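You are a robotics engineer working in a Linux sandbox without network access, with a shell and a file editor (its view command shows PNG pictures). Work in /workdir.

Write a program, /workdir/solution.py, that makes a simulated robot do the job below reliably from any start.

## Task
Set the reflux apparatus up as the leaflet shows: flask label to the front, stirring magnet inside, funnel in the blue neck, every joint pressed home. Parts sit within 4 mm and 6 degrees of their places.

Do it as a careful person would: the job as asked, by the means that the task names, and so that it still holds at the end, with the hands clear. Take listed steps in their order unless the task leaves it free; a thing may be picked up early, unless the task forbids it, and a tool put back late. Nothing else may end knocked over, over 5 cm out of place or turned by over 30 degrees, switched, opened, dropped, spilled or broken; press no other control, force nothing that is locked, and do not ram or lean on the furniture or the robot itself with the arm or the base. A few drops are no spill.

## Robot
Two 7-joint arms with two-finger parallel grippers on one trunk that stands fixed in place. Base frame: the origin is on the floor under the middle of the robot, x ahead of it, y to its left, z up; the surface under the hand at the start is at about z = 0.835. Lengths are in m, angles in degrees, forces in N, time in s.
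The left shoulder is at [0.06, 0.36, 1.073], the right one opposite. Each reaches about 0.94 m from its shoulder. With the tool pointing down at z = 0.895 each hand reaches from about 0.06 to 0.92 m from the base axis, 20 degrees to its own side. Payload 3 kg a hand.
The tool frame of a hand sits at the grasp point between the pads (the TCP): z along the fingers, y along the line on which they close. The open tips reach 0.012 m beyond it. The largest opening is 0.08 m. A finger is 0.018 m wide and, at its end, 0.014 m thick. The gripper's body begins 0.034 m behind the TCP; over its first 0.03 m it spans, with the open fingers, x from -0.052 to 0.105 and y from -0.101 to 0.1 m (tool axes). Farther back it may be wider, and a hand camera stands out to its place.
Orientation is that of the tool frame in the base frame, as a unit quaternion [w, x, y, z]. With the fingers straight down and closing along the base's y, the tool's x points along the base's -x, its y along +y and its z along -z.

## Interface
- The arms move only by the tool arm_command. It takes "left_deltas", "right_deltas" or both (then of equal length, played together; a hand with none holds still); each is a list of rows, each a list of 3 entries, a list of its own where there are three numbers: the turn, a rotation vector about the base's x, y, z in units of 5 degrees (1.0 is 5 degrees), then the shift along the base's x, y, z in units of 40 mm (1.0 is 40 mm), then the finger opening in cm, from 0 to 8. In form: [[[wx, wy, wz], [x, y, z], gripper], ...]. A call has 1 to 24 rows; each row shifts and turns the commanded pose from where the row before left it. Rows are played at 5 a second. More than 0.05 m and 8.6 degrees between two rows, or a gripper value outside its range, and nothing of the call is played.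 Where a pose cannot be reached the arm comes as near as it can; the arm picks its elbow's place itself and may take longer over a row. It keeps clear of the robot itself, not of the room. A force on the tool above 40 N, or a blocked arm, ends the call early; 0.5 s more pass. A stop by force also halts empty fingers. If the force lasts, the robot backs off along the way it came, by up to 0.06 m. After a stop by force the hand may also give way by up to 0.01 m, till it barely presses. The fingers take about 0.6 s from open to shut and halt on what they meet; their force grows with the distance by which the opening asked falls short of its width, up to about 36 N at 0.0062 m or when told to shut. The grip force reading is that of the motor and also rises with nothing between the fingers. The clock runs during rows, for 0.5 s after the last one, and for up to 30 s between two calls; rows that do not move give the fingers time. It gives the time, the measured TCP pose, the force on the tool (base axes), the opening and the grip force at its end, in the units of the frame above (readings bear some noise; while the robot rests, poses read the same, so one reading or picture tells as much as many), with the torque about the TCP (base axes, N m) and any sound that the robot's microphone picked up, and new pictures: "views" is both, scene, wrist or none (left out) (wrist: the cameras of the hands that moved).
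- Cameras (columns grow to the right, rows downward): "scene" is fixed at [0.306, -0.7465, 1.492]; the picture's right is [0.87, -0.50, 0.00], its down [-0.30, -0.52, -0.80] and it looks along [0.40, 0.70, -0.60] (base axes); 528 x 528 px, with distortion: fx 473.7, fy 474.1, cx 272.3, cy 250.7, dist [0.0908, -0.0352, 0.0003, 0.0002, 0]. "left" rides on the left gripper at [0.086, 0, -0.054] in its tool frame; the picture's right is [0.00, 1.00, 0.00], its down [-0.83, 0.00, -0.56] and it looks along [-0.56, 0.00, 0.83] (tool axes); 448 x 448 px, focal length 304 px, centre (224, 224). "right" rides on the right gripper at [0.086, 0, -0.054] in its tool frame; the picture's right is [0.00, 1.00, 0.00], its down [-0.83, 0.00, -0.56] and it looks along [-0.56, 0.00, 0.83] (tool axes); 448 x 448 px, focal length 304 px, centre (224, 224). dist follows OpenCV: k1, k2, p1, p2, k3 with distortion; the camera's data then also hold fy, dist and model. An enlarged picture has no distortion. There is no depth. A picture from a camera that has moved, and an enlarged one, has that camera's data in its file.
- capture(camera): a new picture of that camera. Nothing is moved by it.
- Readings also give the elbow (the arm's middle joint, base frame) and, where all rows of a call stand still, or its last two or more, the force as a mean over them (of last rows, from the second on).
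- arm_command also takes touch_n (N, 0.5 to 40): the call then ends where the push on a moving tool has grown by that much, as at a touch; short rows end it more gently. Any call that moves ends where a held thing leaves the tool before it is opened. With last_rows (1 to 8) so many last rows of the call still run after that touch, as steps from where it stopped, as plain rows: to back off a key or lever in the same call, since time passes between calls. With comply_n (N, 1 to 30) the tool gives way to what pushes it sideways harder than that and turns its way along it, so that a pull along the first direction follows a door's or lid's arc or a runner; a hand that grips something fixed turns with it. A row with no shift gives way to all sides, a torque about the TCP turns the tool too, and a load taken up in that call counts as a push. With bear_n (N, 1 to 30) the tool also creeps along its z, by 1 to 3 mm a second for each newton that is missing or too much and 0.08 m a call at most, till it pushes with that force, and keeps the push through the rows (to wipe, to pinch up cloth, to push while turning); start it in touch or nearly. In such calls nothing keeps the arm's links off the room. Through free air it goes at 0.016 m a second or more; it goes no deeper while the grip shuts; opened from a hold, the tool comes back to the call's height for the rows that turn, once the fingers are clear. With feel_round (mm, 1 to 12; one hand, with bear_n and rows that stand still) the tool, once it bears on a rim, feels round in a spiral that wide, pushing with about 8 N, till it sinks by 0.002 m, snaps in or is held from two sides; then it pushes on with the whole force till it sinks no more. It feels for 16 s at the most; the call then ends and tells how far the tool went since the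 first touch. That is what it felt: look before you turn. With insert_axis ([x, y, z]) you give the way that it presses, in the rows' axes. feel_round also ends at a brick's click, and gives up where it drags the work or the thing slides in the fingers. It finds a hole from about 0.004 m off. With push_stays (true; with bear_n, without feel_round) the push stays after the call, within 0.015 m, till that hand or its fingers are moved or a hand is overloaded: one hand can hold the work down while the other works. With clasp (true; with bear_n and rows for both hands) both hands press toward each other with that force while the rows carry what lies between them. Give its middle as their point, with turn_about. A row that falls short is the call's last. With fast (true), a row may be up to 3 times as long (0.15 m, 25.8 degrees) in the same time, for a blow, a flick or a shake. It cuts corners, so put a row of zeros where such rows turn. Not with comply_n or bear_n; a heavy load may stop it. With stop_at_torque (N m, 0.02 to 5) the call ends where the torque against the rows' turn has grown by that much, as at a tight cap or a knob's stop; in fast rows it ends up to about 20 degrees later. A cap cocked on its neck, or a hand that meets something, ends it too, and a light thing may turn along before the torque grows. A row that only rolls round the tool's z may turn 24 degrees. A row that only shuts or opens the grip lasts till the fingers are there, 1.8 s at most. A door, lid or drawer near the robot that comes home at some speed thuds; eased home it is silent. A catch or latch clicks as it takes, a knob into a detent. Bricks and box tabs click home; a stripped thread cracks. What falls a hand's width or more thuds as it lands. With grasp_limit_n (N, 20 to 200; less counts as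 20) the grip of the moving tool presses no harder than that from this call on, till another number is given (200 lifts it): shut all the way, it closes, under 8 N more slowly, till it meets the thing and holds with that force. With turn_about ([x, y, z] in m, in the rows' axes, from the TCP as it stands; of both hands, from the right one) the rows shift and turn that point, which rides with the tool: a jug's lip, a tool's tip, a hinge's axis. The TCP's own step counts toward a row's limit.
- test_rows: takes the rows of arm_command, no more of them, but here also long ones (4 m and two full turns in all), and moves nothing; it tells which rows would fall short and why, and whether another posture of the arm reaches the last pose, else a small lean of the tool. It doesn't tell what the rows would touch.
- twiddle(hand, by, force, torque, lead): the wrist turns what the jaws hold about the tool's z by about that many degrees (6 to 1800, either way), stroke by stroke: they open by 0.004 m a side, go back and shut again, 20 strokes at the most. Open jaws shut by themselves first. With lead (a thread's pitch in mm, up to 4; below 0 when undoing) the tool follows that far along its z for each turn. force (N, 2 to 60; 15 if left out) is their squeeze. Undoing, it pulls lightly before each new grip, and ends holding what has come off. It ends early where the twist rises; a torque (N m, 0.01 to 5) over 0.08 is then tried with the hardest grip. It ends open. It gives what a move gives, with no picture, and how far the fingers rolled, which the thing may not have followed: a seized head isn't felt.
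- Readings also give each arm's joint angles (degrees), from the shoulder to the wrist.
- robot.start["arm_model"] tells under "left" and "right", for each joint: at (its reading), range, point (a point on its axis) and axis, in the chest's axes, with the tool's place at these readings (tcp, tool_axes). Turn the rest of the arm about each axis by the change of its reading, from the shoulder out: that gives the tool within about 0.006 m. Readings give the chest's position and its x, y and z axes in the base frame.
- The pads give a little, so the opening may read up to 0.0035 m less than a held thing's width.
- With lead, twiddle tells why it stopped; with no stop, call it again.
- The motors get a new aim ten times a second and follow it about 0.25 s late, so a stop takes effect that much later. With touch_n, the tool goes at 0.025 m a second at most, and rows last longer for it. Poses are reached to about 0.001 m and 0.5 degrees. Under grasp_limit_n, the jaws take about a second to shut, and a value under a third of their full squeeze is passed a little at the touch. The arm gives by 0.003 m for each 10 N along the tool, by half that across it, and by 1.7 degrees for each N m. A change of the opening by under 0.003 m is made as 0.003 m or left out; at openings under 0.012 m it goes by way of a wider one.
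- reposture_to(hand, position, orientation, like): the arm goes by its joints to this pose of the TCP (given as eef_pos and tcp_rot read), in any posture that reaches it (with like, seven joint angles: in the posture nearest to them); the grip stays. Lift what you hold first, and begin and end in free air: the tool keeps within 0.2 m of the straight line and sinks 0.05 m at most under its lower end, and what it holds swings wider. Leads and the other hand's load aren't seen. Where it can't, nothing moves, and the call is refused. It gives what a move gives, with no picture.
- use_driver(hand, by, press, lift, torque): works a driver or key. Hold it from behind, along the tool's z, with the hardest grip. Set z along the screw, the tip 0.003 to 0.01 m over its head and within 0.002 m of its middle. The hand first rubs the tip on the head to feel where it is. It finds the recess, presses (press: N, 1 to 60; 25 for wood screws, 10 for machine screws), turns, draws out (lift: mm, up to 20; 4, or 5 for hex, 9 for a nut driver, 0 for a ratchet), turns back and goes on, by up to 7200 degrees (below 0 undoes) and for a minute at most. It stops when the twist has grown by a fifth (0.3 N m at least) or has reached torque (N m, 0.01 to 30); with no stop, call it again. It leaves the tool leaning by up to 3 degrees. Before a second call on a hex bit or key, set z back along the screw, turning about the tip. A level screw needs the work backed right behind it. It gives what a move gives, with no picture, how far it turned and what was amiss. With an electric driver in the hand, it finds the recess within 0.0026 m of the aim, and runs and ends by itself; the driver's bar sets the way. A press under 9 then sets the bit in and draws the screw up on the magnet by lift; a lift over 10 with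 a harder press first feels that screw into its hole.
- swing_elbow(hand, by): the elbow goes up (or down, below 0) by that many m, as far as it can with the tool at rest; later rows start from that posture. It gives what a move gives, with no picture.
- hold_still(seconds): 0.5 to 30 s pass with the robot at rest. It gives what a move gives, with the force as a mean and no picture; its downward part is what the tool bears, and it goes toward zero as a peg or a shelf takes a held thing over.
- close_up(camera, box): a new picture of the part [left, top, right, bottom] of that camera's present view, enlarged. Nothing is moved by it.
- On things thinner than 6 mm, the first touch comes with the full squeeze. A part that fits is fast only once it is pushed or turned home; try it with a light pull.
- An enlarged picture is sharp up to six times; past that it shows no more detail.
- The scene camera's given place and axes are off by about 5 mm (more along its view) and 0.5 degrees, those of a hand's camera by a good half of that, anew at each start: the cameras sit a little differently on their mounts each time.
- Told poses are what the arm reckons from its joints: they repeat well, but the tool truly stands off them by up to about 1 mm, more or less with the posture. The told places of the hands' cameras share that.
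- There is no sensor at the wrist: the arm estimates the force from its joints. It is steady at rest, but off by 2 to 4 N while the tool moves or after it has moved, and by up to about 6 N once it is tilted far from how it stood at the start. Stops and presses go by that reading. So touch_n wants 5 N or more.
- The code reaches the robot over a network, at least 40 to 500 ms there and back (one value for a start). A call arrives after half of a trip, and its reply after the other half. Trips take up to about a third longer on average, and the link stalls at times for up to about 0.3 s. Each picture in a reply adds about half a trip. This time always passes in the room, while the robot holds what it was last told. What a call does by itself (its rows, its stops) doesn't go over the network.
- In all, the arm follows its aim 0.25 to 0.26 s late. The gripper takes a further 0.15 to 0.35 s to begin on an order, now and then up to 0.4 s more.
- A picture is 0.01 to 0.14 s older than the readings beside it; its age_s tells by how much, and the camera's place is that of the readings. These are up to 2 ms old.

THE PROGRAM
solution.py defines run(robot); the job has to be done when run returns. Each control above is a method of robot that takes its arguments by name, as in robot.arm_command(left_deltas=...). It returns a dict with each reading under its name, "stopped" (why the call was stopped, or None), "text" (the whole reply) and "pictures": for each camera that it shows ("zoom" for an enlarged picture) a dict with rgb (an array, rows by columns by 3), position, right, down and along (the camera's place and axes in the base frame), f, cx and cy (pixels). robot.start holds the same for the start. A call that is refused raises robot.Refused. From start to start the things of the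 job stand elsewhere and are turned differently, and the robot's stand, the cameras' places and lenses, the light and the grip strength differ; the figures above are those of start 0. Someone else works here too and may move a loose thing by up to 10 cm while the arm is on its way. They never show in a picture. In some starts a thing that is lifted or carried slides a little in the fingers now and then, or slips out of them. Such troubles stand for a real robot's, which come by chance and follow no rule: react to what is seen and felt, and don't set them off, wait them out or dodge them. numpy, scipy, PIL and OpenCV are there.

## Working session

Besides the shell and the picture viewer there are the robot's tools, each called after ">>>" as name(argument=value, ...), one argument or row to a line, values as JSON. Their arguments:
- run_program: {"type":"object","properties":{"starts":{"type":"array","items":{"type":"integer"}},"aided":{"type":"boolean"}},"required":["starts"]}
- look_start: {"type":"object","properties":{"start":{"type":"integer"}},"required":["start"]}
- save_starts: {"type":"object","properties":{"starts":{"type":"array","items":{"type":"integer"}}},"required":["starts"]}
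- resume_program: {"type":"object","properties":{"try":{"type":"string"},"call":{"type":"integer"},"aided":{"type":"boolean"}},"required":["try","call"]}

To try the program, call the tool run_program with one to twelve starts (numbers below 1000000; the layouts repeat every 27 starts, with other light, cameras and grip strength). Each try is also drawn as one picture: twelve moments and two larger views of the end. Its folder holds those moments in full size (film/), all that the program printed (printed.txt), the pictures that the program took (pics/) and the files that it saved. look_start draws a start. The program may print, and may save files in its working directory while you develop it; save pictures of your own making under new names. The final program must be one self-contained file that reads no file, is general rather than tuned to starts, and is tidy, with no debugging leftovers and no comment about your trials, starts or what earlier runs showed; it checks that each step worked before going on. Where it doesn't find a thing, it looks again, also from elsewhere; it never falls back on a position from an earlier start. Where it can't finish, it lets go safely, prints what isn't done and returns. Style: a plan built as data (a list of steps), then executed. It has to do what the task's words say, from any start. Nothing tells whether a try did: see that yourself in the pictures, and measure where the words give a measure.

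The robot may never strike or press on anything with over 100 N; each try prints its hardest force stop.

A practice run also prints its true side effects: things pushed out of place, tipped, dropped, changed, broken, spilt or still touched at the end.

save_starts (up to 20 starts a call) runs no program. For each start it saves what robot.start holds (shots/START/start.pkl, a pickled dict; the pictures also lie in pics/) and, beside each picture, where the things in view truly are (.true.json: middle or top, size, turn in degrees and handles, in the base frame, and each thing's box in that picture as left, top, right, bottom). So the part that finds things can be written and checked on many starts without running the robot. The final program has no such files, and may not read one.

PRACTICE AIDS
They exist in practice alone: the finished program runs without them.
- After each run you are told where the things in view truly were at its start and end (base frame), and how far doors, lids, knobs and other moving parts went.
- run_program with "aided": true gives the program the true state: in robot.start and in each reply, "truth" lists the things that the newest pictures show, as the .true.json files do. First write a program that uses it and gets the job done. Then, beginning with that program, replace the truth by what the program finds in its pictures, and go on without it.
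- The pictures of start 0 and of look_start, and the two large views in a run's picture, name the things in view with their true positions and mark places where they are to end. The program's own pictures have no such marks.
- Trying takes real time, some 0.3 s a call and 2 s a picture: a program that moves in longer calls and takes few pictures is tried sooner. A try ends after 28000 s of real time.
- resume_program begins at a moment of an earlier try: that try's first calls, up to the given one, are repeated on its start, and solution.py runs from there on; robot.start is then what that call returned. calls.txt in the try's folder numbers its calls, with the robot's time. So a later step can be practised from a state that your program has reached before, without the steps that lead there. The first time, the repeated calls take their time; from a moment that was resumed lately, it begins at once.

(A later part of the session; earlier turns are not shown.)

```bash
cd /workdir && cat src/j_job.py
```

```text
# ---------------------------------------------------------------- the job

GATE = 15 * MM
TOUCH, PRESS = 8.0, 27.0
UNLOCKED = ("block", "dial", "magnet")
SOFT = ("sleeve", "bung")
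HOPS = np.vstack([np.zeros(3), turn(EZ, [0, 180, 60, 240, 120, 300]) @ EX * 1.2 * MM])


def seat_in(world, name):
    """Where a part belongs; for the magnet, where it is let go."""
    front = world.pose("block" if name in ("flask", "dial") else "flask")[:3, 0]
    return frame(axes_from(EZ, front) @ turn(EX, 90 * (name == "magnet")),
                 apply(world.pose(PARTS[name].host), PARTS[name].seat[:3, 3]))


class Job(Bench):
    """The handling of the parts."""

    def __init__(self, robot):
        super().__init__(robot)
        self.site = None

    def creep(self, hand, goal, slack):
        """Move gently to a pose. Gives whether the tool came within the slack of it before it touched anything."""
        reply = self.rig.move(hand, goal, 0.01, touch_n=TOUCH)
        return not reply["stopped"] or separation(self.rig.tool(hand), goal)[0] < slack

    def descend(self, hand, name, goal, slack=4 * MM):
        """Creep from the present pose to one at a part; where something is in the way, go back."""
        start = self.rig.aim[hand]
        if not self.creep(hand, goal, slack):
            self.rig.move(hand, start)
            self.lost.add(name)
            raise Trouble(f"something is in the way at the {name}")

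    def take(self, name, hold):
        """Pick a part up."""
        hand, before = hold.hand, self.world.pose(name)
        self.park(OTHER[hand])
        self.rig.grip(hand, hold.opening)
        self.go(hand, shifted(hold.tool, hold.away), hold.q)
        views = self.confirm(hand, name)
        for share in (0.45, 0):
            T = self.world.pose(name)
            tool = carried(name, before, T) @ hold.tool
            grasp = only(inverse(T) @ tool, hold.width)
            hover = shifted(tool, hold.away)
            if angle_between(before[:3, 2], T[:3, 2]) > 30 or not self.planner.holds(
                    name, T, grasp, self.world, hold.rise, [hand], -0.3 * MM):
                self.rig.move(hand, shifted(hold.tool, hold.away))
                raise Replan
            if share:
                if separation(hover, self.rig.aim[hand])[0] > 2 * MM:
                    self.rig.move(hand, hover)
                self.rig.move(hand, shifted(tool, share * hold.away), rest=1)
                self.confirm(hand, name, earlier=views)
        self.descend(hand, name, tool)
        try:
            self.confirm(hand, name, 1.5 * MM)
            if np.linalg.norm(apply(inverse(self.world.pose(name)) @ T, PARTS[name].shape.middle) - PARTS[name].shape.middle) > 5 * MM:
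                raise Trouble(f"the {name} has moved")
            width = self.rig.grip(hand, 0, grasp_limit_n=200)
            if not 1.5 * MM < width < hold.width + 4 * MM:
                self.lost.add(name)
                raise Trouble(f"the fingers missed the {name}")
        except Trouble:
            self.rig.grip(hand, hold.opening)
            self.rig.move(hand, hover)
            raise
        self.held = Held(hand, name, squeezed(inverse(T) @ self.rig.tool(hand)), width + 2 * MM)
        del self.world.things[name]
        self.rig.move(hand, shifted(self.rig.aim[hand], hold.rise * EZ), 0.01, rest=1)
        self.check_grip()
        if name not in SOFT:
            self.fit_held([self.look_at(hand, name, self.held_pose())])

    def check_grip(self):
        """See that the held part is still between the fingers; else it is lost."""
        if self.held and self.rig.width(self.held.hand) < 0.5 * self.held.width - 1.5 * MM + 1.5 * MM * (self.held.width < 0.01):
            name, T = self.held.name, self.held_pose()
            self.held = None
            self.world.put(name, shifted(T, (TABLE - apply(T, PARTS[name].shape.skin(0.008))[:, 2].min()) * EZ))
            self.lost.add(name)
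            raise Trouble(f"the {name} has slipped out of the fingers")

    def let_go(self, hold, T):
        """Open the fingers at a part's new pose and draw the hand away."""
        hand, name = self.held.hand, self.held.name
        self.rig.relax(hand)
        self.rig.grip(hand, hold.opening)
        self.held = None
        self.world.put(name, T)
        self.rig.move(hand, shifted(self.rig.aim[hand], hold.away), 0.01)

    def ways_to(self, T, rise):
        """The ways to bring the held part to a pose, or to one that is like it."""
        hand, name, grasp, width = self.held
        return self.planner.holds(name, T, as_held(name, grasp, width), self.world, rise, [hand], -0.5 * MM)

    def put_down(self, spot=None, zones=()):
        """Lay the held part on the counter: at this pose if it can be, else wherever there is room."""
        hand, name = self.held.hand, self.held.name
        self.park(OTHER[hand])
        spots = [pose for pose, _ in self.planner.spots(name, self.held_pose(), self.world.joined(dict(zones)), [hand])]
        for T in spots if spot is None else [spot, *spots]:
            for hold in self.ways_to(shifted(T, 1.5 * MM * EZ), 0.05)[:1]:
                self.go(hand, shifted(hold.tool, 0.05 * EZ), hold.q)
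                self.check_grip()
                self.creep(hand, shifted(hold.tool, -1.5 * MM * EZ), 0)
                self.let_go(hold, T)
                with contextlib.suppress(Trouble):
                    self.confirm(hand, name, 5 * MM)
                return self.find_lost()
        raise Trouble(f"there is no room to put the {name} down")

    def nudge(self, name, stroke):
        """Press the shut fingertips on a lying part and slide it along."""
        hand, first = stroke.hand, stroke.tools[0]
        self.park(OTHER[hand])
        self.rig.grip(hand, 0)
        self.go(hand, backed(first, HOVER), stroke.q)
        before = self.world.pose(name)
        self.confirm(hand, name)
        T = self.world.pose(name)
        if angle_between(before[:3, 2], T[:3, 2]) > 8:
            raise Replan
        offset = (self.middle(name) - apply(before, PARTS[name].shape.middle)) * (1, 1, 0)
        self.rig.move(hand, backed(shifted(first, offset), 0.03))
        self.descend(hand, name, shifted(first, offset), 8 * MM)
        offset[2] = max(self.rig.aim[hand][2, 3] - first[2, 3], 0) - 4 * MM
        for tool in corners(stroke.tools):
            if self.rig.move(hand, shifted(tool, offset), 0.008, touch_n=15)["stopped"]:
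                break
        self.world.put(name, frame(p=offset * (1, 1, 0)) @ tool @ inverse(first) @ before)
        self.rig.move(hand, backed(self.rig.aim[hand], HOVER), 0.01)
        with contextlib.suppress(Trouble):
            self.confirm(hand, name, 5 * MM)
        self.find_lost()

    def future(self, name):
        """The world as it will be when it is a part's turn."""
        world = self.world.plus("block", self.world.pose("block") if self.site is None else self.site)
        for other in itertools.takewhile(lambda part: part != name, ORDER):
            if other not in self.tower:
                world.put(other, seat_in(world, other))
        return world

    def fetch(self, name, aside=False, zones=(), waiting=()):
        """Take a part in a grasp that suits its seat, or just move it aside, to a free spot outside of the zones.

        A part that the fingers cannot get at is slid into the open, or its neighbours are moved away.
        """
        for _ in range(10):
            with contextlib.suppress(Replan):
                T, future = upright_roll(name, self.world.pose(name)), self.future(name)
                seats = self.planner.holds(name, seat_in(future, name), grasps_of(name), future, PARTS[name].dip + GATE)
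                picks = self.planner.picks(name, T, self.world)
                pair = None if aside else best_pair(picks, seats)
                if pair and pair[0].cost + pair[1].cost < 2.6:
                    return self.take(name, pair[0])
                if not picks and abs(T[2, 2]) < 0.7 and name not in ("flask", "dial"):
                    stroke = self.planner.nudge(name, T, self.world)
                    if stroke and stroke.worth > 1:
                        self.nudge(name, stroke)
                        continue
                picks = picks or self.planner.picks(name, T, self.world, grasps_of(name, True))
                cost, hold, spot = self.planner.relay(name, T, picks, seats, self.world, future, dict(zones))
                if pair and pair[0].cost + pair[1].cost < cost + 1.5:
                    return self.take(name, pair[0])
                if hold is None:
                    self.make_room(name, zones, waiting)
                    continue
                self.take(name, hold)
                self.put_down(spot, zones)
                if aside:
                    return
        raise Trouble(f"the {name} cannot be taken in a fitting grasp")

    def make_room(self, name, zones, waiting):
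        """Move the neighbour that hems a part in most, or else slide the part as far as it goes."""
        top = self.middle(name) + np.outer([0, 0.05, 0.1], EZ)
        gaps = {other: self.world.only(other).clearance(top, np.array([0.03, 0.08, 0.08]), 0.1)
                for other in self.loose() if other not in (name, *waiting)}
        if gaps and min(gaps.values()) < 0.05 and len(waiting) < 2:
            zones = {**dict(zones), "round the " + name: (Balls(top[:1], np.array([0.12])), np.eye(4))}
            return self.fetch(min(gaps, key=gaps.get), True, zones, (*waiting, name))
        stroke = self.planner.nudge(name, self.world.pose(name), self.world)
        if stroke is None:
            raise Trouble(f"the fingers cannot get at the {name}")
        self.nudge(name, stroke)

    def seat_for_held(self):
        """The held part's seat, turned as near to how it is held as its symmetry allows."""
        name, now = self.held.name, self.held_pose()
        seat, period = seat_in(self.world, name), PARTS[name].period
        roll = angle_about(seat[:3, 2], seat[:3, 0], now[:3, 0])
        return seat @ frame(turn(EZ, roll - wrap(roll, period) if period else roll))

    def line_up(self, name):
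        """Bring the held part over its host, and set it right by the other hand's camera. Gives its hold at the seat."""
        hand, rise = self.held.hand, PARTS[name].dip + GATE
        ways = self.ways_to(seat_in(self.world, name), rise)
        if not ways:
            self.put_down()
            raise Replan
        hold = ways[0]
        self.park(OTHER[hand])
        self.go(hand, shifted(hold.tool, rise * EZ), hold.q)
        self.check_grip()
        self.rig.grip(OTHER[hand], OPEN)
        for stations in self.stations(name, self.held_pose(), self.mouth(name)):
            with contextlib.suppress(NoWay):
                for _ in range(4):
                    if not self.observe(name, stations, self.mouth(name)):
                        break
                    stations.reverse()
                    seat = self.seat_for_held()
                    ways = self.planner.holds(name, seat, only(self.held.grasp, self.held.width), self.world, rise, [hand], -MM)
                    distance, angle = separation(self.held_pose(), shifted(seat, rise * EZ))
                    if not ways or angle > 25:
                        raise Replan
                    hold = ways[0]
                    self.rig.move(hand, shifted(hold.tool, rise * EZ), 0.01, rest=1)
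                    if distance < 4 * MM and angle < 3:
                        return hold
        return hold

    def mouth(self, name):
        """The middle of the opening that takes a part."""
        return seat_in(self.world, name)[:3, 3] + (PARTS[name].dip - 0.012 * (name == "magnet")) * EZ

    def open_joints(self):
        """How many of the tower's joints have not snapped home, or have popped since."""
        return sum(name not in UNLOCKED for name in self.tower) - self.rig.locked

    def insert(self, hold):
        """Find the mouth with the held part's tip, and lower it to its seat. Gives the load that the tool bears idle."""
        hand, name = self.held.hand, self.held.name
        gate, dip = self.rig.aim[hand], PARTS[name].dip
        for hop in HOPS:
            self.rig.sink(hand, shifted(hold.tool, hop + (dip + 2 * MM) * EZ), inverse(self.held.grasp)[:3, 3])
            idle, stalls = self.rig.load(hand), 0
            for _ in range(12):
                left = self.rig.tool(hand)[2, 3] - hold.tool[2, 3]
                if left < 2.5 * MM or stalls > 2 * (left < dip - 3 * MM):
                    break
                drop = left - MM if left < 0.012 else min(left - 6 * MM, 0.04)
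                stalls += bool(self.rig.give_way(hand, idle, drop, touch_n=TOUCH)["stopped"])
                self.check_grip()
            if left < 4.5 * MM:
                return idle
            if left < dip - 3 * MM:
                break
        self.rig.move(hand, gate, 0.01)
        raise Trouble(f"the {name} does not go into the {PARTS[name].host}")

    def press(self, hand, home, idle, joints):
        """Push straight down, harder and harder, till so many joints are locked."""
        for _ in range(2):
            for _ in range(16):
                push, left = (self.rig.load(hand) - idle)[0, 2], self.rig.tool(hand)[2, 3] - home[2, 3]
                if self.rig.locked >= joints or push > PRESS or left < -4 * MM:
                    break
                if self.rig.give_way(hand, idle, 2 * MM)["stopped"]:
                    break
            self.rig.relax(hand)

    def install(self, name):
        """Fetch a part and press it home in its host."""
        if not self.held:
            self.fetch(name)
        hand, hold = self.held.hand, self.line_up(name)
        idle = self.insert(hold)
        if name not in UNLOCKED:
            self.press(hand, hold.tool, idle, self.rig.locked + self.open_joints() + 1)
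        self.let_go(hold, shifted(self.seat_for_held(), -0.14 * EZ * (name == "magnet")))
        self.tower.append(name)

    def secure(self):
        """While a joint is open, take hold of the topmost part over each neck and press it again."""
        for name in ("thermometer", "stopper", "bung") * 2:
            if self.open_joints() <= 0:
                return
            T = self.world.pose(name)
            for hold in self.planner.holds(name, T, grasps_of(name), self.world, 0)[:1]:
                hand = hold.hand
                self.park(OTHER[hand])
                self.rig.grip(hand, hold.opening)
                self.go(hand, shifted(hold.tool, hold.away), hold.q)
                if self.creep(hand, shifted(hold.tool, 8 * MM * EZ), 0):
                    self.rig.sink(hand, hold.tool, np.zeros(3))
                    idle = self.rig.load(hand)
                    self.rig.grip(hand, 0, grasp_limit_n=200)
                    self.press(hand, hold.tool, idle, self.rig.locked + self.open_joints())
                    self.rig.grip(hand, hold.opening)
                self.rig.move(hand, shifted(hold.tool, hold.away), 0.01)

    def block_goal(self):
        """The place for the block, its front toward the robot, for which the fewest parts have to be moved first.

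        Gives its pose, the zones to keep free and the parts that lie in its way or that the tower would hem in.
        """
        start, room = self.world.pose("block")[:3, 3], self.world.pose("racks")[:3, 3]
        order = [name for name in ORDER if name in self.loose()]
        picks = {name: self.planner.picks(name, self.world.pose(name), self.world.without("block", *order[:k]))
                 for k, name in enumerate(order)}
        options = []
        for X, Y in grid(0.01, 0.15, 0.24, 0.37, 0.02):
            goal = frame(turn(EZ, 180), room + (X, Y, 0))
            lane = np.linspace(start, goal[:3, 3], 12) + 0.02 * EZ
            zones = {"lane": (Balls(lane, np.r_[np.full(11, 0.095), 0.11]), np.eye(4))}
            tower, blockers = World().plus("block", goal), []
            for name in ORDER:
                if name in picks:
                    skin = apply(self.world.pose(name), PARTS[name].shape.skin(0.008))
                    roomy = np.linalg.norm(skin - lane[-1], axis=1).min() > 0.17
                    if World(zones).clearance(skin) < 0 or not (self.planner.any_free(picks[name], tower) if picks[name] else roomy):
                        blockers.append(name)
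                tower.put(name, seat_in(tower, name))
            tight = self.world.only("racks", "leaflet").clearance(lane[3:], 0.075) < 0
            options.append((len(blockers) + 5 * tight + 8 * abs(goal[0, 3] - 0.68) + 4 * abs(goal[1, 3]), goal, zones, blockers))
        return min(options, key=lambda option: option[0])[1:]

    def set_up(self, name):
        """Clear the way, and drag the block by its rim to where both hands can work on it."""
        self.site, zones, blockers = self.block_goal()
        for blocker in blockers:
            self.fetch(blocker, True, zones)
        for _ in range(6):
            distance, angle = separation(self.world.pose(name), self.site)
            if distance < 0.02 and angle < 2.5:
                self.site = None
                return
            with contextlib.suppress(Replan):
                self.drag(name, self.planner.haul(self.world.pose(name), self.site, self.world))
        raise Trouble("the block does not come to its place")

    def drag(self, name, stroke):
        if stroke is None:
            raise Trouble("the block cannot be moved")
        hand, before = stroke.hand, self.world.pose(name)
        self.park(OTHER[hand])
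        self.rig.grip(hand, RIM_OPENING)
        self.go(hand, backed(stroke.tools[0], HOVER), stroke.q)
        self.confirm(hand, name)
        if separation(before, self.world.pose(name))[0] > 4 * MM:
            raise Replan
        self.descend(hand, name, stroke.tools[0])
        try:
            self.confirm(hand, name)
            if not 0.012 < self.rig.grip(hand, 0, grasp_limit_n=28) < 0.03:
                self.lost.add(name)
                raise Trouble("the fingers missed the block's rim")
            for tool in stroke.tools[[0, -1]]:
                self.rig.move(hand, shifted(tool, -3 * MM * EZ), 0.015)
            moved = self.rig.tool(hand) @ inverse(stroke.tools[0]) @ before
            self.put(name, frame(axes_from(EZ, moved[:3, 0]), (*moved[:2, 3], before[2, 3])))
        finally:
            self.rig.relax(hand)
            self.rig.grip(hand, RIM_OPENING)
            self.rig.move(hand, backed(self.rig.aim[hand], HOVER))
        self.confirm(hand, name, 5 * MM)

    def attempt(self, step):
        """Carry a step out, starting over after each trouble. Gives the last trouble if it was not done."""
        for _ in range(8):
            try:
                self.check_grip()
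                if self.held and self.held.name != step.part:
                    self.put_down()
                if step.part:
                    self.find(step.part)
                return step.action(self, *filter(None, [step.part]))
            except Trouble as trouble:
                last = trouble
        return last

    def withdraw(self):
        """Put down what is held, and take the hands away."""
        with contextlib.suppress(Trouble):
            self.check_grip()
            if self.held:
                self.put_down()
        if self.held:
            hand = self.held.hand
            self.creep(hand, shifted(self.rig.aim[hand], (TABLE - self.rig.aim[hand][2, 3]) * EZ), 0)
            self.rig.grip(hand, self.held.width + WIDE)
            self.rig.move(hand, backed(self.rig.aim[hand], HOVER), 0.01)
            self.held = None
        for hand in HANDS:
            with contextlib.suppress(Trouble):
                self.park(hand)


Step = collections.namedtuple("Step", "text action part")
PLAN = [
    Step("find the parts", Job.survey, None),
    Step("set the heating block up", Job.set_up, "block"),
    Step("flask into the block, label to the front", Job.install, "flask"),
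    Step("dial thermometer into the block's well", Job.install, "dial"),
    Step("stirring magnet into the flask", Job.install, "magnet"),
    Step("adaptor into the red neck", Job.install, "adaptor"),
    Step("sleeve onto the adaptor", Job.install, "sleeve"),
    Step("stem thermometer through the sleeve", Job.install, "thermometer"),
    Step("funnel into the blue neck", Job.install, "funnel"),
    Step("stopper into the funnel", Job.install, "stopper"),
    Step("condenser into the middle neck", Job.install, "condenser"),
    Step("drying tube onto the condenser", Job.install, "drying tube"),
    Step("bung into the drying tube", Job.install, "bung"),
    Step("every joint pressed home", Job.secure, None),
]
ORDER = [step.part for step in PLAN if step.action is Job.install]


def run(robot):
    job = Job(robot)
    for k, step in enumerate(PLAN):
        trouble = job.attempt(step)
        if trouble:
            print(f"Not done, because {trouble}: " + "; ".join(step.text for step in PLAN[k:]))
            break
    job.withdraw()
```

```bash
cd /workdir && cat src/h_rig.py src/i_bench.py; cat exp/tail.py; cat resume.txt
```

```text
# ---------------------------------------------------------------- the robot

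OPEN = 0.08
FINGER_BOXES = ([10, 290, 160, 440], [288, 290, 438, 440])


class Trouble(Exception):
    """Something did not go as planned; the step may be tried again."""


class NoWay(Trouble):
    """An arm cannot get to a pose; nothing has been touched."""


class Replan(Trouble):
    """A closer look has shown that the move has to be planned anew."""

    def __str__(self):
        return "the plan no longer fits"


class Rig:
    """The robot's readings, cameras and plain motions. It counts the joints that snap home and those that pop."""

    def __init__(self, robot):
        self.robot, self.readings = robot, dict(robot.start)
        self.arms = {hand: Arm(robot.start, hand) for hand in HANDS}
        self.lenses = {hand: Lens() for hand in HANDS}
        self.aim = {hand: self.tool(hand) for hand in HANDS}
        self.jaws = {hand: OPEN for hand in HANDS}
        self.locked = 0

    def call(self, control, **arguments):
        try:
            reply = getattr(self.robot, control)(**arguments)
        except self.robot.Refused as refusal:
            raise NoWay(f"{control} was refused ({refusal})") from refusal
        self.readings.update(reply)
        sounds = str(reply.get("heard"))
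        self.locked += sounds.count("snap") - sounds.count("pop")
        return reply

    def tool(self, hand):
        w, x, y, z = self.readings[hand + "_tcp_rot"]
        return frame(Rotation.from_quat([x, y, z, w]).as_matrix(), self.readings[hand + "_eef_pos"])

    def joints(self, hand):
        return np.array(self.readings[hand + "_joint angles"], float)

    def width(self, hand):
        return self.readings[hand + "_grip_width"]

    def load(self, hand):
        """The force and the torque on the tool."""
        return np.array([self.readings[hand + "_ft_force"], self.readings[hand + "_moment"]], float)

    def body(self, hand):
        """One arm and its hand as things to keep clear of."""
        return {hand + " arm": (Balls(*self.arms[hand].balls(self.joints(hand))), np.eye(4)),
                hand + " hand": (hand_shape(2 * round(self.width(hand) / MM / 2)), self.tool(hand))}

    def move(self, hand, goal, step=0.02, rest=0, **options):
        """Move the tool in a straight line, by so far in a row, and then rest for some rows. Gives the last reply."""
        start = self.aim[hand]
        distance, angle = separation(start, goal)
        count = int(max(1, np.ceil(distance / step), np.ceil(angle / (200 * step))))
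        spin = np.degrees(rotvec(goal[:3, :3] @ start[:3, :3].T)) / 5 / count
        shift = (goal[:3, 3] - start[:3, 3]) / 0.04 / count
        rows = [[spin.tolist(), shift.tolist(), self.jaws[hand] * 100]] * count + self.still(hand) * rest
        for first in range(0, len(rows), 24):
            reply = self.call("arm_command", **{hand + "_deltas": rows[first:first + 24]}, **options)
            if reply["stopped"]:
                self.aim[hand] = self.tool(hand)
                return reply
        self.aim[hand] = goal
        return reply

    def still(self, hand):
        return [[[0, 0, 0], [0, 0, 0], self.jaws[hand] * 100]]

    def grip(self, hand, opening, **options):
        """Open or shut the fingers and give their opening."""
        self.jaws[hand] = float(np.clip(opening, 0, OPEN))
        self.call("arm_command", **{hand + "_deltas": self.still(hand) * 4}, **options)
        return self.width(hand)

    def sink(self, hand, goal, point):
        """Go down to a pose in short steps, each of which sets right how far a point of the tool has strayed."""
        lead = np.zeros(3)
        for height in np.multiply((8, 4, 0, 3, 0, 3, 0), MM):
            step = shifted(goal, height * EZ)
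            self.move(hand, shifted(step, lead), 0.006, rest=1)
            error = (apply(step, point) - apply(self.tool(hand), point)) * (1, 1, 0)
            if height == 0 and np.linalg.norm(error) < 0.5 * MM:
                return
            lead = np.clip(lead + 0.8 * error, -3 * MM, 3 * MM)

    def give_way(self, hand, idle, drop, **options):
        """Go down by so much, and yield to the side load by which the tool's load differs from the idle one."""
        force, torque = (self.load(hand) - idle) * (1, 1, 0)
        force, torque = (unit(load + 1e-9) * np.clip(np.linalg.norm(load) - noise, 0, most)
                         for load, noise, most in ((force, 0.3, 5), (torque, 0.06, 0.6)))
        goal = turned_about(self.aim[hand], turn(torque + 1e-12, 0.8 * np.linalg.norm(torque)), self.aim[hand][:3, 3])
        return self.move(hand, shifted(goal, 0.4 * MM * force - drop * EZ), 0.006, rest=2, **options)

    def relax(self, hand):
        """Take the load off the tool."""
        self.move(hand, self.tool(hand), 0.01, rest=1)

    def travel(self, hand, path, goal):
        """Follow a path of postures by the joints, in legs that keep close to it, and end at the goal."""
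        arm, at = self.arms[hand], 0
        while at < len(path) - 1:
            to = at + 1
            while to < len(path) - 1 and self.straight(arm, path[at:to + 2]):
                to += 1
            pose = goal if to == len(path) - 1 else arm.pose(path[to])
            reply = self.call("reposture_to", hand=hand, position=pose[:3, 3].tolist(), like=path[to].tolist(),
                              orientation=np.roll(Rotation.from_matrix(pose[:3, :3]).as_quat(), 1).tolist())
            self.aim[hand] = self.tool(hand) if reply["stopped"] else pose
            if reply["stopped"]:
                raise Trouble(f"the {hand} arm was stopped on its way ({reply['stopped']})")
            at = to

    @staticmethod
    def straight(arm, path):
        """Whether turning the joints evenly from the first posture to the last stays near the ones between."""
        span = path[-1] - path[0]
        even = path[0] + np.clip((path - path[0]) @ span / (span @ span + 1e-9), 0, 1)[:, None] * span
        corners = np.array([(0, 0, 0.05), (0.1, 0.1, -0.06), (0.1, -0.1, -0.06)])
        stray = np.linalg.norm(apply(arm.pose(even), corners) - apply(arm.pose(path), corners), axis=-1)
        return abs(span).max() < 60 and stray.max() < 7 * MM

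    def look(self, hand, centre=None, radius=0.0, box=None):
        """A view from a hand's camera: the whole picture, or a close-up of a box or of a ball in the room."""
        if centre is not None:
            x, y, depth = apply(inverse(self.tool(hand) @ MOUNT), centre)
            half = int(np.clip(304 * radius / max(depth, 0.02), 38, 224))
            u, v = np.clip(np.array([x, y]) * 304 / max(depth, 0.02) + 224, half, 448 - half).astype(int).tolist()
            box = [u - half, v - half, u + half, v + half] if half < 200 else None
        if box:
            picture = self.call("close_up", camera=hand, box=box)["pictures"]["zoom"]
        else:
            picture = self.call("capture", camera=hand)["pictures"][hand]
        fingers = hand_shape(round(self.width(hand) / MM), False), self.tool(hand)
        return View(picture, self.tool(hand)[:3, 3], self.lenses[hand], [fingers, *self.body(OTHER[hand]).values()])

    def calibrate(self, views, close_ups):
        """Find how the hands' cameras truly sit, and set the given views (hand, view) right."""
        for hand in HANDS:
            self.lenses[hand].tcp = find_tcp([view for side, view in views if side == hand], close_ups[hand], self.width(hand))
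        for hand, R in find_turns(views, self.lenses).items():
            self.lenses[hand].turn = R
        for hand, view in views:
            view.pose = self.lenses[hand].pose(view.told_axes, view.tcp)


# ---------------------------------------------------------------- keeping track of things

PARK = {hand: frame(DOWN, (0.40, 0.42 * SIDE[hand], 1.2)) for hand in HANDS}
STATIONS = {hand: [frame(turn(EZ, yaw) @ DOWN, (x, y, 1.14)) for x, y, yaw in stations] for hand, stations in (
    ("right", [(0.56, -0.50, 0), (0.56, -0.22, 0), (0.69, -0.10, -90), (0.70, -0.36, -90), (0.70, -0.40, 0),
               (0.70, -0.58, 90), (0.70, -0.30, 90), (0.69, -0.12, 20)]),
    ("left", [(0.56, 0.27, 0), (0.56, 0.0, 0), (0.69, 0.08, 90), (0.70, 0.22, 0), (0.70, 0.36, -90), (0.69, 0.10, -90)]))}
SURE, PLAUSIBLE, FAINT = 0.42, 0.28, 0.21

Held = collections.namedtuple("Held", "hand name grasp width")


def best_fit(name, T, fit_from):
    """The best fit from a pose or its look-alikes; where that is not sure, a wider search has its say."""
    fits = [fit_from(start, False) for start in variants(name, T)]
    if max(fit.quality for fit in fits) < SURE + 0.1:
        fits += [fit_from(start, True) for start in variants(name, T)]
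    return max(fits, key=lambda fit: fit.quality + 0.08 * (fit is fits[0]))


class Bench:
    """Knows where things are, looks for them again when they have moved, and takes the arms past them."""

    def __init__(self, robot):
        self.rig = Rig(robot)
        self.planner = Planner(self.rig.arms)
        self.world = World()
        self.tower = ["block"]
        self.lost = set()
        self.held = None

    def loose(self):
        return [name for name in PARTS if name in self.world.things and name not in self.tower]

    def middle(self, name):
        return apply(self.world.pose(name), PARTS[name].shape.middle)

    def held_pose(self):
        return self.rig.tool(self.held.hand) @ inverse(self.held.grasp)

    def put(self, name, T):
        """Note a part's pose; the whole tower goes along with any of its parts."""
        if name in self.tower and name in self.world.things:
            change = T @ inverse(self.world.pose(name))
            for other in self.tower:
                self.world.put(other, change @ self.world.pose(other))
        self.world.put(name, T)

    def around(self, hand):
        """All that a hand has to keep clear of."""
        world = self.world.joined(self.rig.body(OTHER[hand]))
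        return world.plus(self.held.name, self.held_pose()) if self.held and self.held.hand != hand else world

    def go(self, hand, tool, q):
        """Take a hand, and what it holds, to a pose with about this posture."""
        load = None
        if self.held and self.held.hand == hand:
            skin = PARTS[self.held.name].shape.skin(0.008)
            load = apply(inverse(self.held.grasp), skin[::1 + len(skin) // 200])
        path = self.planner.route(hand, self.rig.joints(hand), self.rig.arms[hand].follow(q, tool)[0],
                                  self.around(hand).joined(TRUNK), self.rig.width(hand), load)
        if path is None:
            raise NoWay(f"the {hand} hand finds no free way")
        self.rig.travel(hand, path, tool)
        self.rig.move(hand, tool)

    def reach(self, hand, tool):
        """Take a hand to a pose in its easiest posture."""
        (q,), (cost,) = self.planner.postures(hand, self.around(hand), tool[None])
        if not np.isfinite(cost):
            raise NoWay(f"the {hand} hand cannot reach a pose")
        self.go(hand, tool, q)

    def park(self, hand):
        if separation(self.rig.tool(hand), PARK[hand])[0] > 0.02:
            self.reach(hand, PARK[hand])

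    def survey(self):
        """Look over the whole counter, set the cameras right and find the room and the parts."""
        views, close_ups = [], {hand: [] for hand in HANDS}
        for hand, stations in STATIONS.items():
            self.rig.move(OTHER[hand], PARK[OTHER[hand]], 0.04)
            for k, station in enumerate(stations):
                self.rig.move(hand, station, 0.04, rest=1)
                views.append((hand, self.rig.look(hand)))
                close_ups[hand] += [self.rig.look(hand, box=box) for box in FINGER_BOXES if k in (1, 2)]
        self.rig.move(hand, PARK[hand], 0.04)
        self.rig.calibrate(views, close_ups)
        views = [view for _, view in views]
        racks = Search(views, World()).racks()
        if racks.quality < 0.3:
            raise Trouble("the racks are not to be seen")
        self.world = World({name: (shape, racks.pose) for name, shape in FURNITURE.items()})
        self.world.things["leaflet"] = (LEAFLET, Search(views, self.world).leaflet().pose)
        self.lost = set(PARTS)
        self.search(list(PARTS), views)
        self.find_lost()

    def search(self, names, views, last=None):
        """Search views for lost parts. One that shows only faintly stays lost till it shows so again in that place."""
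        search = Search(views, self.world.without(*names, *(self.tower if "block" in names else ())))
        for name in names:
            fit, merit = search.block() if name == "block" else search.part(name, last)
            again = name in self.world.things and alike(PARTS[name], fit.pose, self.world.pose(name), 6 * MM)
            if merit > SURE or (again and merit > FAINT and fit.quality > SURE):
                self.lost.discard(name)
            if name not in self.lost or (merit > FAINT and name not in self.world.things):
                self.put(name, fit.pose)
                search.world.put(name, fit.pose)
                search.explain(name)

    def search_nearby(self):
        """Look for each lost part round the place where it last was."""
        for name in [name for name in PARTS if name in self.lost and name in self.world.things]:
            last, views = self.world.pose(name), []
            for view in self.views_of(self.middle(name) * (1, 1, 0) + (TABLE + 0.03) * EZ):
                views.append(view)
                if len(views) in (3, 6):
                    self.search([name], views, last)
                if name not in self.lost:
                    break

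    def find_lost(self):
        """Look for the lost parts nearby, and then all over the counter. What is not found is struck off."""
        self.search_nearby()
        if self.lost:
            self.world = self.world.without(*(self.lost - {"block"}))
            self.search([name for name in PARTS if name in self.lost], list(self.views_of_all()))
            self.search_nearby()
            self.world, self.lost = self.world.without(*(self.lost - {"block"})), self.lost & {"block"}

    def find(self, name):
        """Make sure that the block and a part are known."""
        self.lost |= {name, "block"} - set(self.world.things) - {self.held and self.held.name}
        self.find_lost()
        if self.lost or not (self.held or name in self.world.things):
            raise Trouble(f"the {'block' if self.lost else name} is not to be found")

    def free_hands(self):
        return [hand for hand in HANDS if not (self.held and self.held.hand == hand)]

    def views_of(self, centre):
        """Up to six views of a place from all round, taken as they are asked for."""
        hand = max(self.free_hands(), key=lambda hand: SIDE[hand] * centre[1])
        if not self.held:
            self.park(OTHER[hand])
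        self.rig.grip(hand, OPEN)
        world, taken = self.around(hand), []
        costs, bearings, tools, q = self.planner.viewpoints(hand, centre + 0.03 * np.vstack([np.eye(3), -np.eye(3)[:2]]), world,
                                                            screens_for(None, world.without(*self.lost)), (0.28, 0.34), (45, 65))
        while len(taken) < 6 and len(costs) and np.isfinite(costs.min()):
            crowding = sum(ramp(abs(wrap(bearings - bearing)), 110, 0) for bearing in taken)
            k = np.argmin(costs + 3 * crowding + 0.004 * abs(q - self.rig.joints(hand)).max(1))
            costs[abs(q - q[k]).max(1) < 25] = np.inf
            with contextlib.suppress(NoWay):
                self.go(hand, tools[k], q[k])
                taken.append(bearings[k])
                yield self.rig.look(hand)

    def views_of_all(self):
        """Views of the whole counter, each from a little beside the survey's station."""
        for hand in self.free_hands():
            if not self.held:
                self.park(OTHER[hand])
            self.rig.grip(hand, OPEN)
            for station in STATIONS[hand]:
                station = shifted(station, self.planner.rng.uniform(-0.03, 0.03, 3))
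                if self.around(hand).hand_gap(station[None], OPEN)[0] > 0.018:
                    with contextlib.suppress(NoWay):
                        self.reach(hand, station)
                        yield self.rig.look(hand)

    def look_at(self, hand, name, T):
        """A close view of a part at a pose."""
        shape = PARTS[name].shape
        return self.rig.look(hand, apply(T, shape.middle), shape.extent + 0.015)

    def confirm(self, hand, name, shift=2.5 * MM, earlier=()):
        """See that a part is where it is thought to be, and note its exact pose; else it is lost. Gives the views."""
        T = self.world.pose(name)
        views = [*earlier, self.look_at(hand, name, T)]
        fit = best_fit(name, T, lambda start, wide: refit(name, start, views, self.world, shift + 4 * MM * wide))
        if fit.quality < FAINT or fit.by_view[-1] < FAINT:
            self.lost.add(name)
            raise Trouble(f"the {name} is not where it was")
        if fit.quality > PLAUSIBLE:
            self.put(name, fit.pose)
        return views

    def fit_held(self, views):
        """Measure how the held part sits between the pads. Gives the fit's quality."""
        hand, name, _, _ = self.held
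        T, tool, part = self.held_pose(), self.rig.tool(hand), PARTS[name]
        axes, pivot = axes_from(T[:3, 2], tool[:3, 1]), apply(tool, PAD * EZ)
        roll = roll_error(name, 2.0) if part.period == 360 else max(part.period / 3, 0.01)
        fit = best_fit(name, T, lambda start, wide: fit_pose(
            part.shape, start, views, np.multiply((1.4, 2.3, 2.3), (1 + 1.5 * wide) * MM), [4.5 + 8 * wide, 1.7 + wide, roll],
            screens_for(name, self.world), axes, apply(inverse(start), pivot)))
        if fit.quality > PLAUSIBLE:
            self.held = self.held._replace(grasp=inverse(fit.pose) @ tool)
        return fit.quality

    def stations(self, name, T, host_top):
        """Pairs of viewpoints from which the other hand sees a held part and its host."""
        hand, shape = OTHER[self.held.hand], PARTS[name].shape
        tip = apply(T, shape.bounds[0] * EZ) if name != "magnet" else T[:3, 3]
        points = np.array([host_top, host_top + 4 * MM * EZ, tip, tip + 8 * MM * EZ, apply(T, shape.middle)])
        world = self.around(hand)
        screens = screens_for(name, world.without(PARTS[name].host, "flask", "block"))
        return self.planner.view_sets(hand, self.rig.joints(hand), points, world, screens)

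    def observe(self, name, stations, mouth):
        """Measure with the other hand's camera how the held part stands over its host."""
        hand, host, groups = OTHER[self.held.hand], PARTS[name].host, []
        shape, T = PARTS[name].shape, self.held_pose()
        low, high = mouth - 0.04 * EZ, apply(T, shape.bounds[1] * EZ)
        radius = max(np.linalg.norm(high - low) / 2 + 0.01, 0.085 * (host in ("block", "flask")))
        for tool, q in stations:
            self.go(hand, tool, q)
            groups.append([self.rig.look(hand, (low + high) / 2, radius)])
            if radius > 0.07 and name != "flask":
                groups[-1].append(self.rig.look(hand, mouth + 0.01 * EZ, 0.035))
        views = [view for group in groups for view in group]
        others = [*screens_for(host, self.world), (shape, T)]
        fit = fit_upright(host, self.world.pose(host), views, others, 3 * MM)
        if fit.quality < FAINT:
            self.lost.add("block")
            raise Trouble(f"the {host} is not where it was")
        self.put(host, fit.pose)
        for group in groups:
            offset = fit_pose(PARTS[host].shape, fit.pose, group[-1:], [MM, MM, 0.01 * MM], 0.01, others,
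                              group[0].pose[:3, :3]).pose[:3, 3] - fit.pose[:3, 3]
            for view in group:
                view.pose = shifted(view.pose, -offset)
        return self.fit_held(views) > PLAUSIBLE
import os,time,pickle,traceback
np.set_printoptions(precision=2,suppress=True,linewidth=220)
_S={'calls':0,'job':None,'pic':0,'t0':time.time()}
_LOG=open('log.txt','w');_print=print
def _log(*a):
    j=_S['job'];_print('[%d %.0fs c%.0f]'%(_S['calls'],j.rig.readings['time'] if j else 0,time.process_time()),*a,flush=True,file=_LOG)
def print(*a):
    _log('!!',*a)
    if str(a[0]).startswith('Not done'): _print(str(a[0])[:60])
def _mm(v): return (np.asarray(v)*1e3).round(1)
def _d(A,B): d,a=separation(A,B);return '%.1fmm %.1fd'%(d*1e3,a)
def _overlay(tag,views,shape,T,others=()):
    ims=[]
    for view in views[:4]:
        im=view.rgb.copy();d=np.linalg.norm(apply(T,shape.middle)-view.eye)
        for q in visible_edges(shape,T,view,max(6*d/view.f,0.0003),others)[1]: cv2.circle(im,(int((q[0]-.5)*16),int((q[1]-.5)*16)),14,(255,0,255),-1,cv2.LINE_AA,4)
        ims.append(im)
    os.makedirs('ov',exist_ok=True);cv2.imwrite('ov/%04d_%s.jpg'%(_S['calls'],tag.replace(' ','_')),np.hstack(ims)[...,::-1])
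def _wrap(cls,name,after=None,before=None):
    f=getattr(cls,name) if cls else globals()[name]
    def g(*a,**k):
        st=before(*a,**k) if before else None
        r=f(*a,**k)
        if after: after(r,st,*a,**k)
        return r
    if cls: setattr(cls,name,g)
    else: globals()[name]=g
def _call(r,st,rig,control,**k):
    _S['calls']+=1
    if r.get('stopped'): _log('  STOP',control,r['stopped'][:90])
    if r.get('heard'): _log('  HEARD',r['heard'])
_wrap(Rig,'call',_call)
def _refit(r,st,name,T,views,world,shift):
    _log('  refit',name,'q%.2f'%r.quality,_d(T@frame(p=PARTS[name].shape.middle),r.pose@frame(p=PARTS[name].shape.middle)),_err(name,r.pose));_overlay('refit_'+name+'_%.2f'%r.quality,views,PARTS[name].shape,r.pose)
_wrap(None,'refit',_refit)
def _fup(r,st,name,T,views,others,shift):
    if len(views)>1: _log('  host',name,'q%.2f'%r.quality,np.array(r.by_view),_mm(r.pose[:3,3]-T[:3,3]),'%.1fd'%separation(T,r.pose)[1]);_overlay('host_'+name,views,PARTS[name].shape,r.pose,others)
_wrap(None,'fit_upright',_fup)
def _fh(r,st,j,views):
    T=j.held_pose();_log('  held',j.held.name,'q%.2f'%r,'tip',_mm(T[:3,3]-st[:3,3]),'%.1fd'%separation(T,st)[1],'w%.1f'%(j.rig.width(j.held.hand)*1e3),_err(j.held.name,T));_overlay('held_'+j.held.name,views,PARTS[j.held.name].shape,T)
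_wrap(Bench,'fit_held',_fh,lambda j,*a:j.held_pose())
def _part(r,st,S,name='block',region=None):
    T=r[0].pose;_log('  search',name,len(S.views),'q%.2f m%.2f'%(r[0].quality,r[1]),_mm(apply(T,PARTS[name].shape.middle)),T[:3,2],'%.0f'%heading(T[:3,0]),_err(name,T))
_wrap(Search,'part',_part);_wrap(Search,'block',_part)
def _sv(j,names,views,*a):
    pickle.dump(dict(names=names,args=a,poses={n:T for n,(s,T) in j.world.things.items()},tower=j.tower,views=[(v.rgb,v.pose,v.f,v.centre,v.tcp,v.told_axes) for v in views]),open('search_%d.pkl'%_S['calls'],'wb'))
_wrap(Bench,'search',None,_sv)
def _hd(h): return '%s tilt%.0f cost%.2f key%s open%.0f'%(h.hand,angle_between(h.tool[:3,2],-EZ),h.cost,h.key,h.opening*1e3)
_wrap(Job,'take',None,lambda j,n,h:_log(' take',n,_hd(h)))
_wrap(Job,'put_down',None,lambda j,spot=None,*a:_log(' put_down',j.held.name,spot is not None and _mm(spot[:3,3])))
_wrap(Job,'nudge',None,lambda j,n,s:_log(' nudge',n,s.hand,'%.2f'%s.worth,len(s.tools),_d(s.tools[0],s.tools[-1])))
_wrap(Job,'drag',None,lambda j,n,s:s and _log(' drag',s.hand,'%.2f'%s.worth,_d(s.tools[0],s.tools[-1])))
_wrap(Job,'block_goal',lambda r,st,j:_log(' goal',_mm(r[0][:3,3]),r[2]))
_wrap(Job,'line_up',lambda r,st,j,n:_log(' lined',_hd(r)))
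def _state(j,hand):
    if not j.held: return ''
    try: s=j.seat_for_held();T=j.held_pose()
    except KeyError: return ''
    return 'tip-seat %s %.1fd'%(_mm(T[:3,3]-s[:3,3]),separation(T,s)[1])
_wrap(Job,'press',lambda r,st,j,h,home,idle,n:_log('  pressed locked %d/%d'%(j.rig.locked,n),_state(j,h)))
_wrap(Job,'insert',lambda r,st,j,h:_log('  inserted',_state(j,h.hand)))
_wrap(Rig,'sink',lambda r,st,rig,h,*a:_log('  sunk',_state(_S['job'],h),'w%.1f'%(rig.width(h)*1e3)))
def _tinit(self,*a):
    Exception.__init__(self,*a);_log('!!',type(self).__name__,str(self)[:150])
Trouble.__init__=_tinit
for _n in ('take','nudge','put_down','line_up','drag','make_room'): _wrap(Job,_n,None,lambda j,*a:_save(j,_S.get('k',0),'sub'))
def _dump(tag,j,views,**k):
    os.makedirs('dump',exist_ok=True)
    pickle.dump(dict(k,poses={n:T for n,(s,T) in j.world.things.items()},held=j.held and tuple(j.held),tools={h:j.rig.tool(h) for h in HANDS},widths={h:j.rig.width(h) for h in HANDS},truth=j.rig.readings.get('truth'),
        views=[(v.rgb,v.pose,v.f,v.centre,v.tcp,v.told_axes) for v in views]),open('dump/%04d_%s.pkl'%(_S['calls'],tag.replace(' ','_')),'wb'))
_wrap(Bench,'fit_held',None,lambda j,views:_dump('held_'+j.held.name,j,views))
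_NAME={'block':'heating block','magnet':'stirring magnet','dial':'dial thermometer','flask':'three-neck flask','adaptor':'thermometer adaptor','sleeve':'rubber sleeve','thermometer':'stem thermometer','funnel':'dropping funnel','stopper':'funnel stopper','condenser':'coil condenser','drying tube':'drying tube','bung':'vented bung'}
def _err(name,T):
    t=[t for t in _S['job'].rig.readings.get('truth') or [] if t['name']==_NAME[name]]
    return 'err%s'%_mm(apply(T,PARTS[name].shape.middle*EZ if name=='flask' else PARTS[name].shape.middle)-t[0]['centre']).round().astype(int) if t else ''
_wrap(Rig,'give_way',lambda r,st,rig,h,idle,drop,**k:_log('   gw %.1f'%(drop*1e3),_state(_S['job'],h),'F',(rig.load(h)-idle)[0].round(1),'M',(rig.load(h)-idle)[1,:2],'w%.1f'%(rig.width(h)*1e3)))
def _save(j,k,tag='ck'):
    pickle.dump(dict(k=k,calls=_S['calls'],poses={n:T for n,(s,T) in j.world.things.items()},tower=j.tower,lost=j.lost,held=j.held and tuple(j.held),
        lenses={h:(l.turn,l.tcp) for h,l in j.rig.lenses.items()},aim=j.rig.aim,locked=j.rig.locked,site=j.site,jaws=j.rig.jaws,readings={a:b for a,b in j.rig.readings.items() if a!='pictures'}),open('%s_%d.pkl'%(tag,_S['calls']),'wb'))
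def _attempt(j,step):
    _S['job']=j;_log('STEP',step.text);_S['k']=[s.text for s in _PLAN].index(step.text);_save(j,_S['k'])
_wrap(Job,'attempt',None,_attempt)
_PLAN=list(PLAN);_run=run
def run(robot):
    global Job,PLAN
    if 'arm_model' not in robot.start or robot.start['time']>0:
        c=pickle.load(open(open('/workdir/resume.txt').read().strip(),'rb'));robot.start={**c['readings'],**robot.start};J=Job
        def Job(robot):
            j=J(robot);j.tower,j.lost,j.held=c['tower'],c['lost'],c['held'] and Held(*c['held']);j.rig.aim,j.rig.jaws=c['aim'],c['jaws'];j.rig.locked=c.get('locked',sum(n not in UNLOCKED for n in j.tower));j.site=c.get('site')
            j.rig.lenses={h:Lens(*l) for h,l in c['lenses'].items()}
            j.world=World({n:(PARTS[n].shape if n in PARTS else FURNITURE.get(n,LEAFLET),T) for n,T in c['poses'].items()});return j
        PLAN=PLAN[c['k']:];_S['calls']=c['calls']
    try: _run(robot)
    except Exception: _log('CRASH',traceback.format_exc()[-1500:]);_print('CRASH')
    _save(_S['job'],len(_PLAN));_log('END real %.0fs'%(time.time()-_S['t0']))
/workdir/runs/016_start0/ck_557.pkl
```

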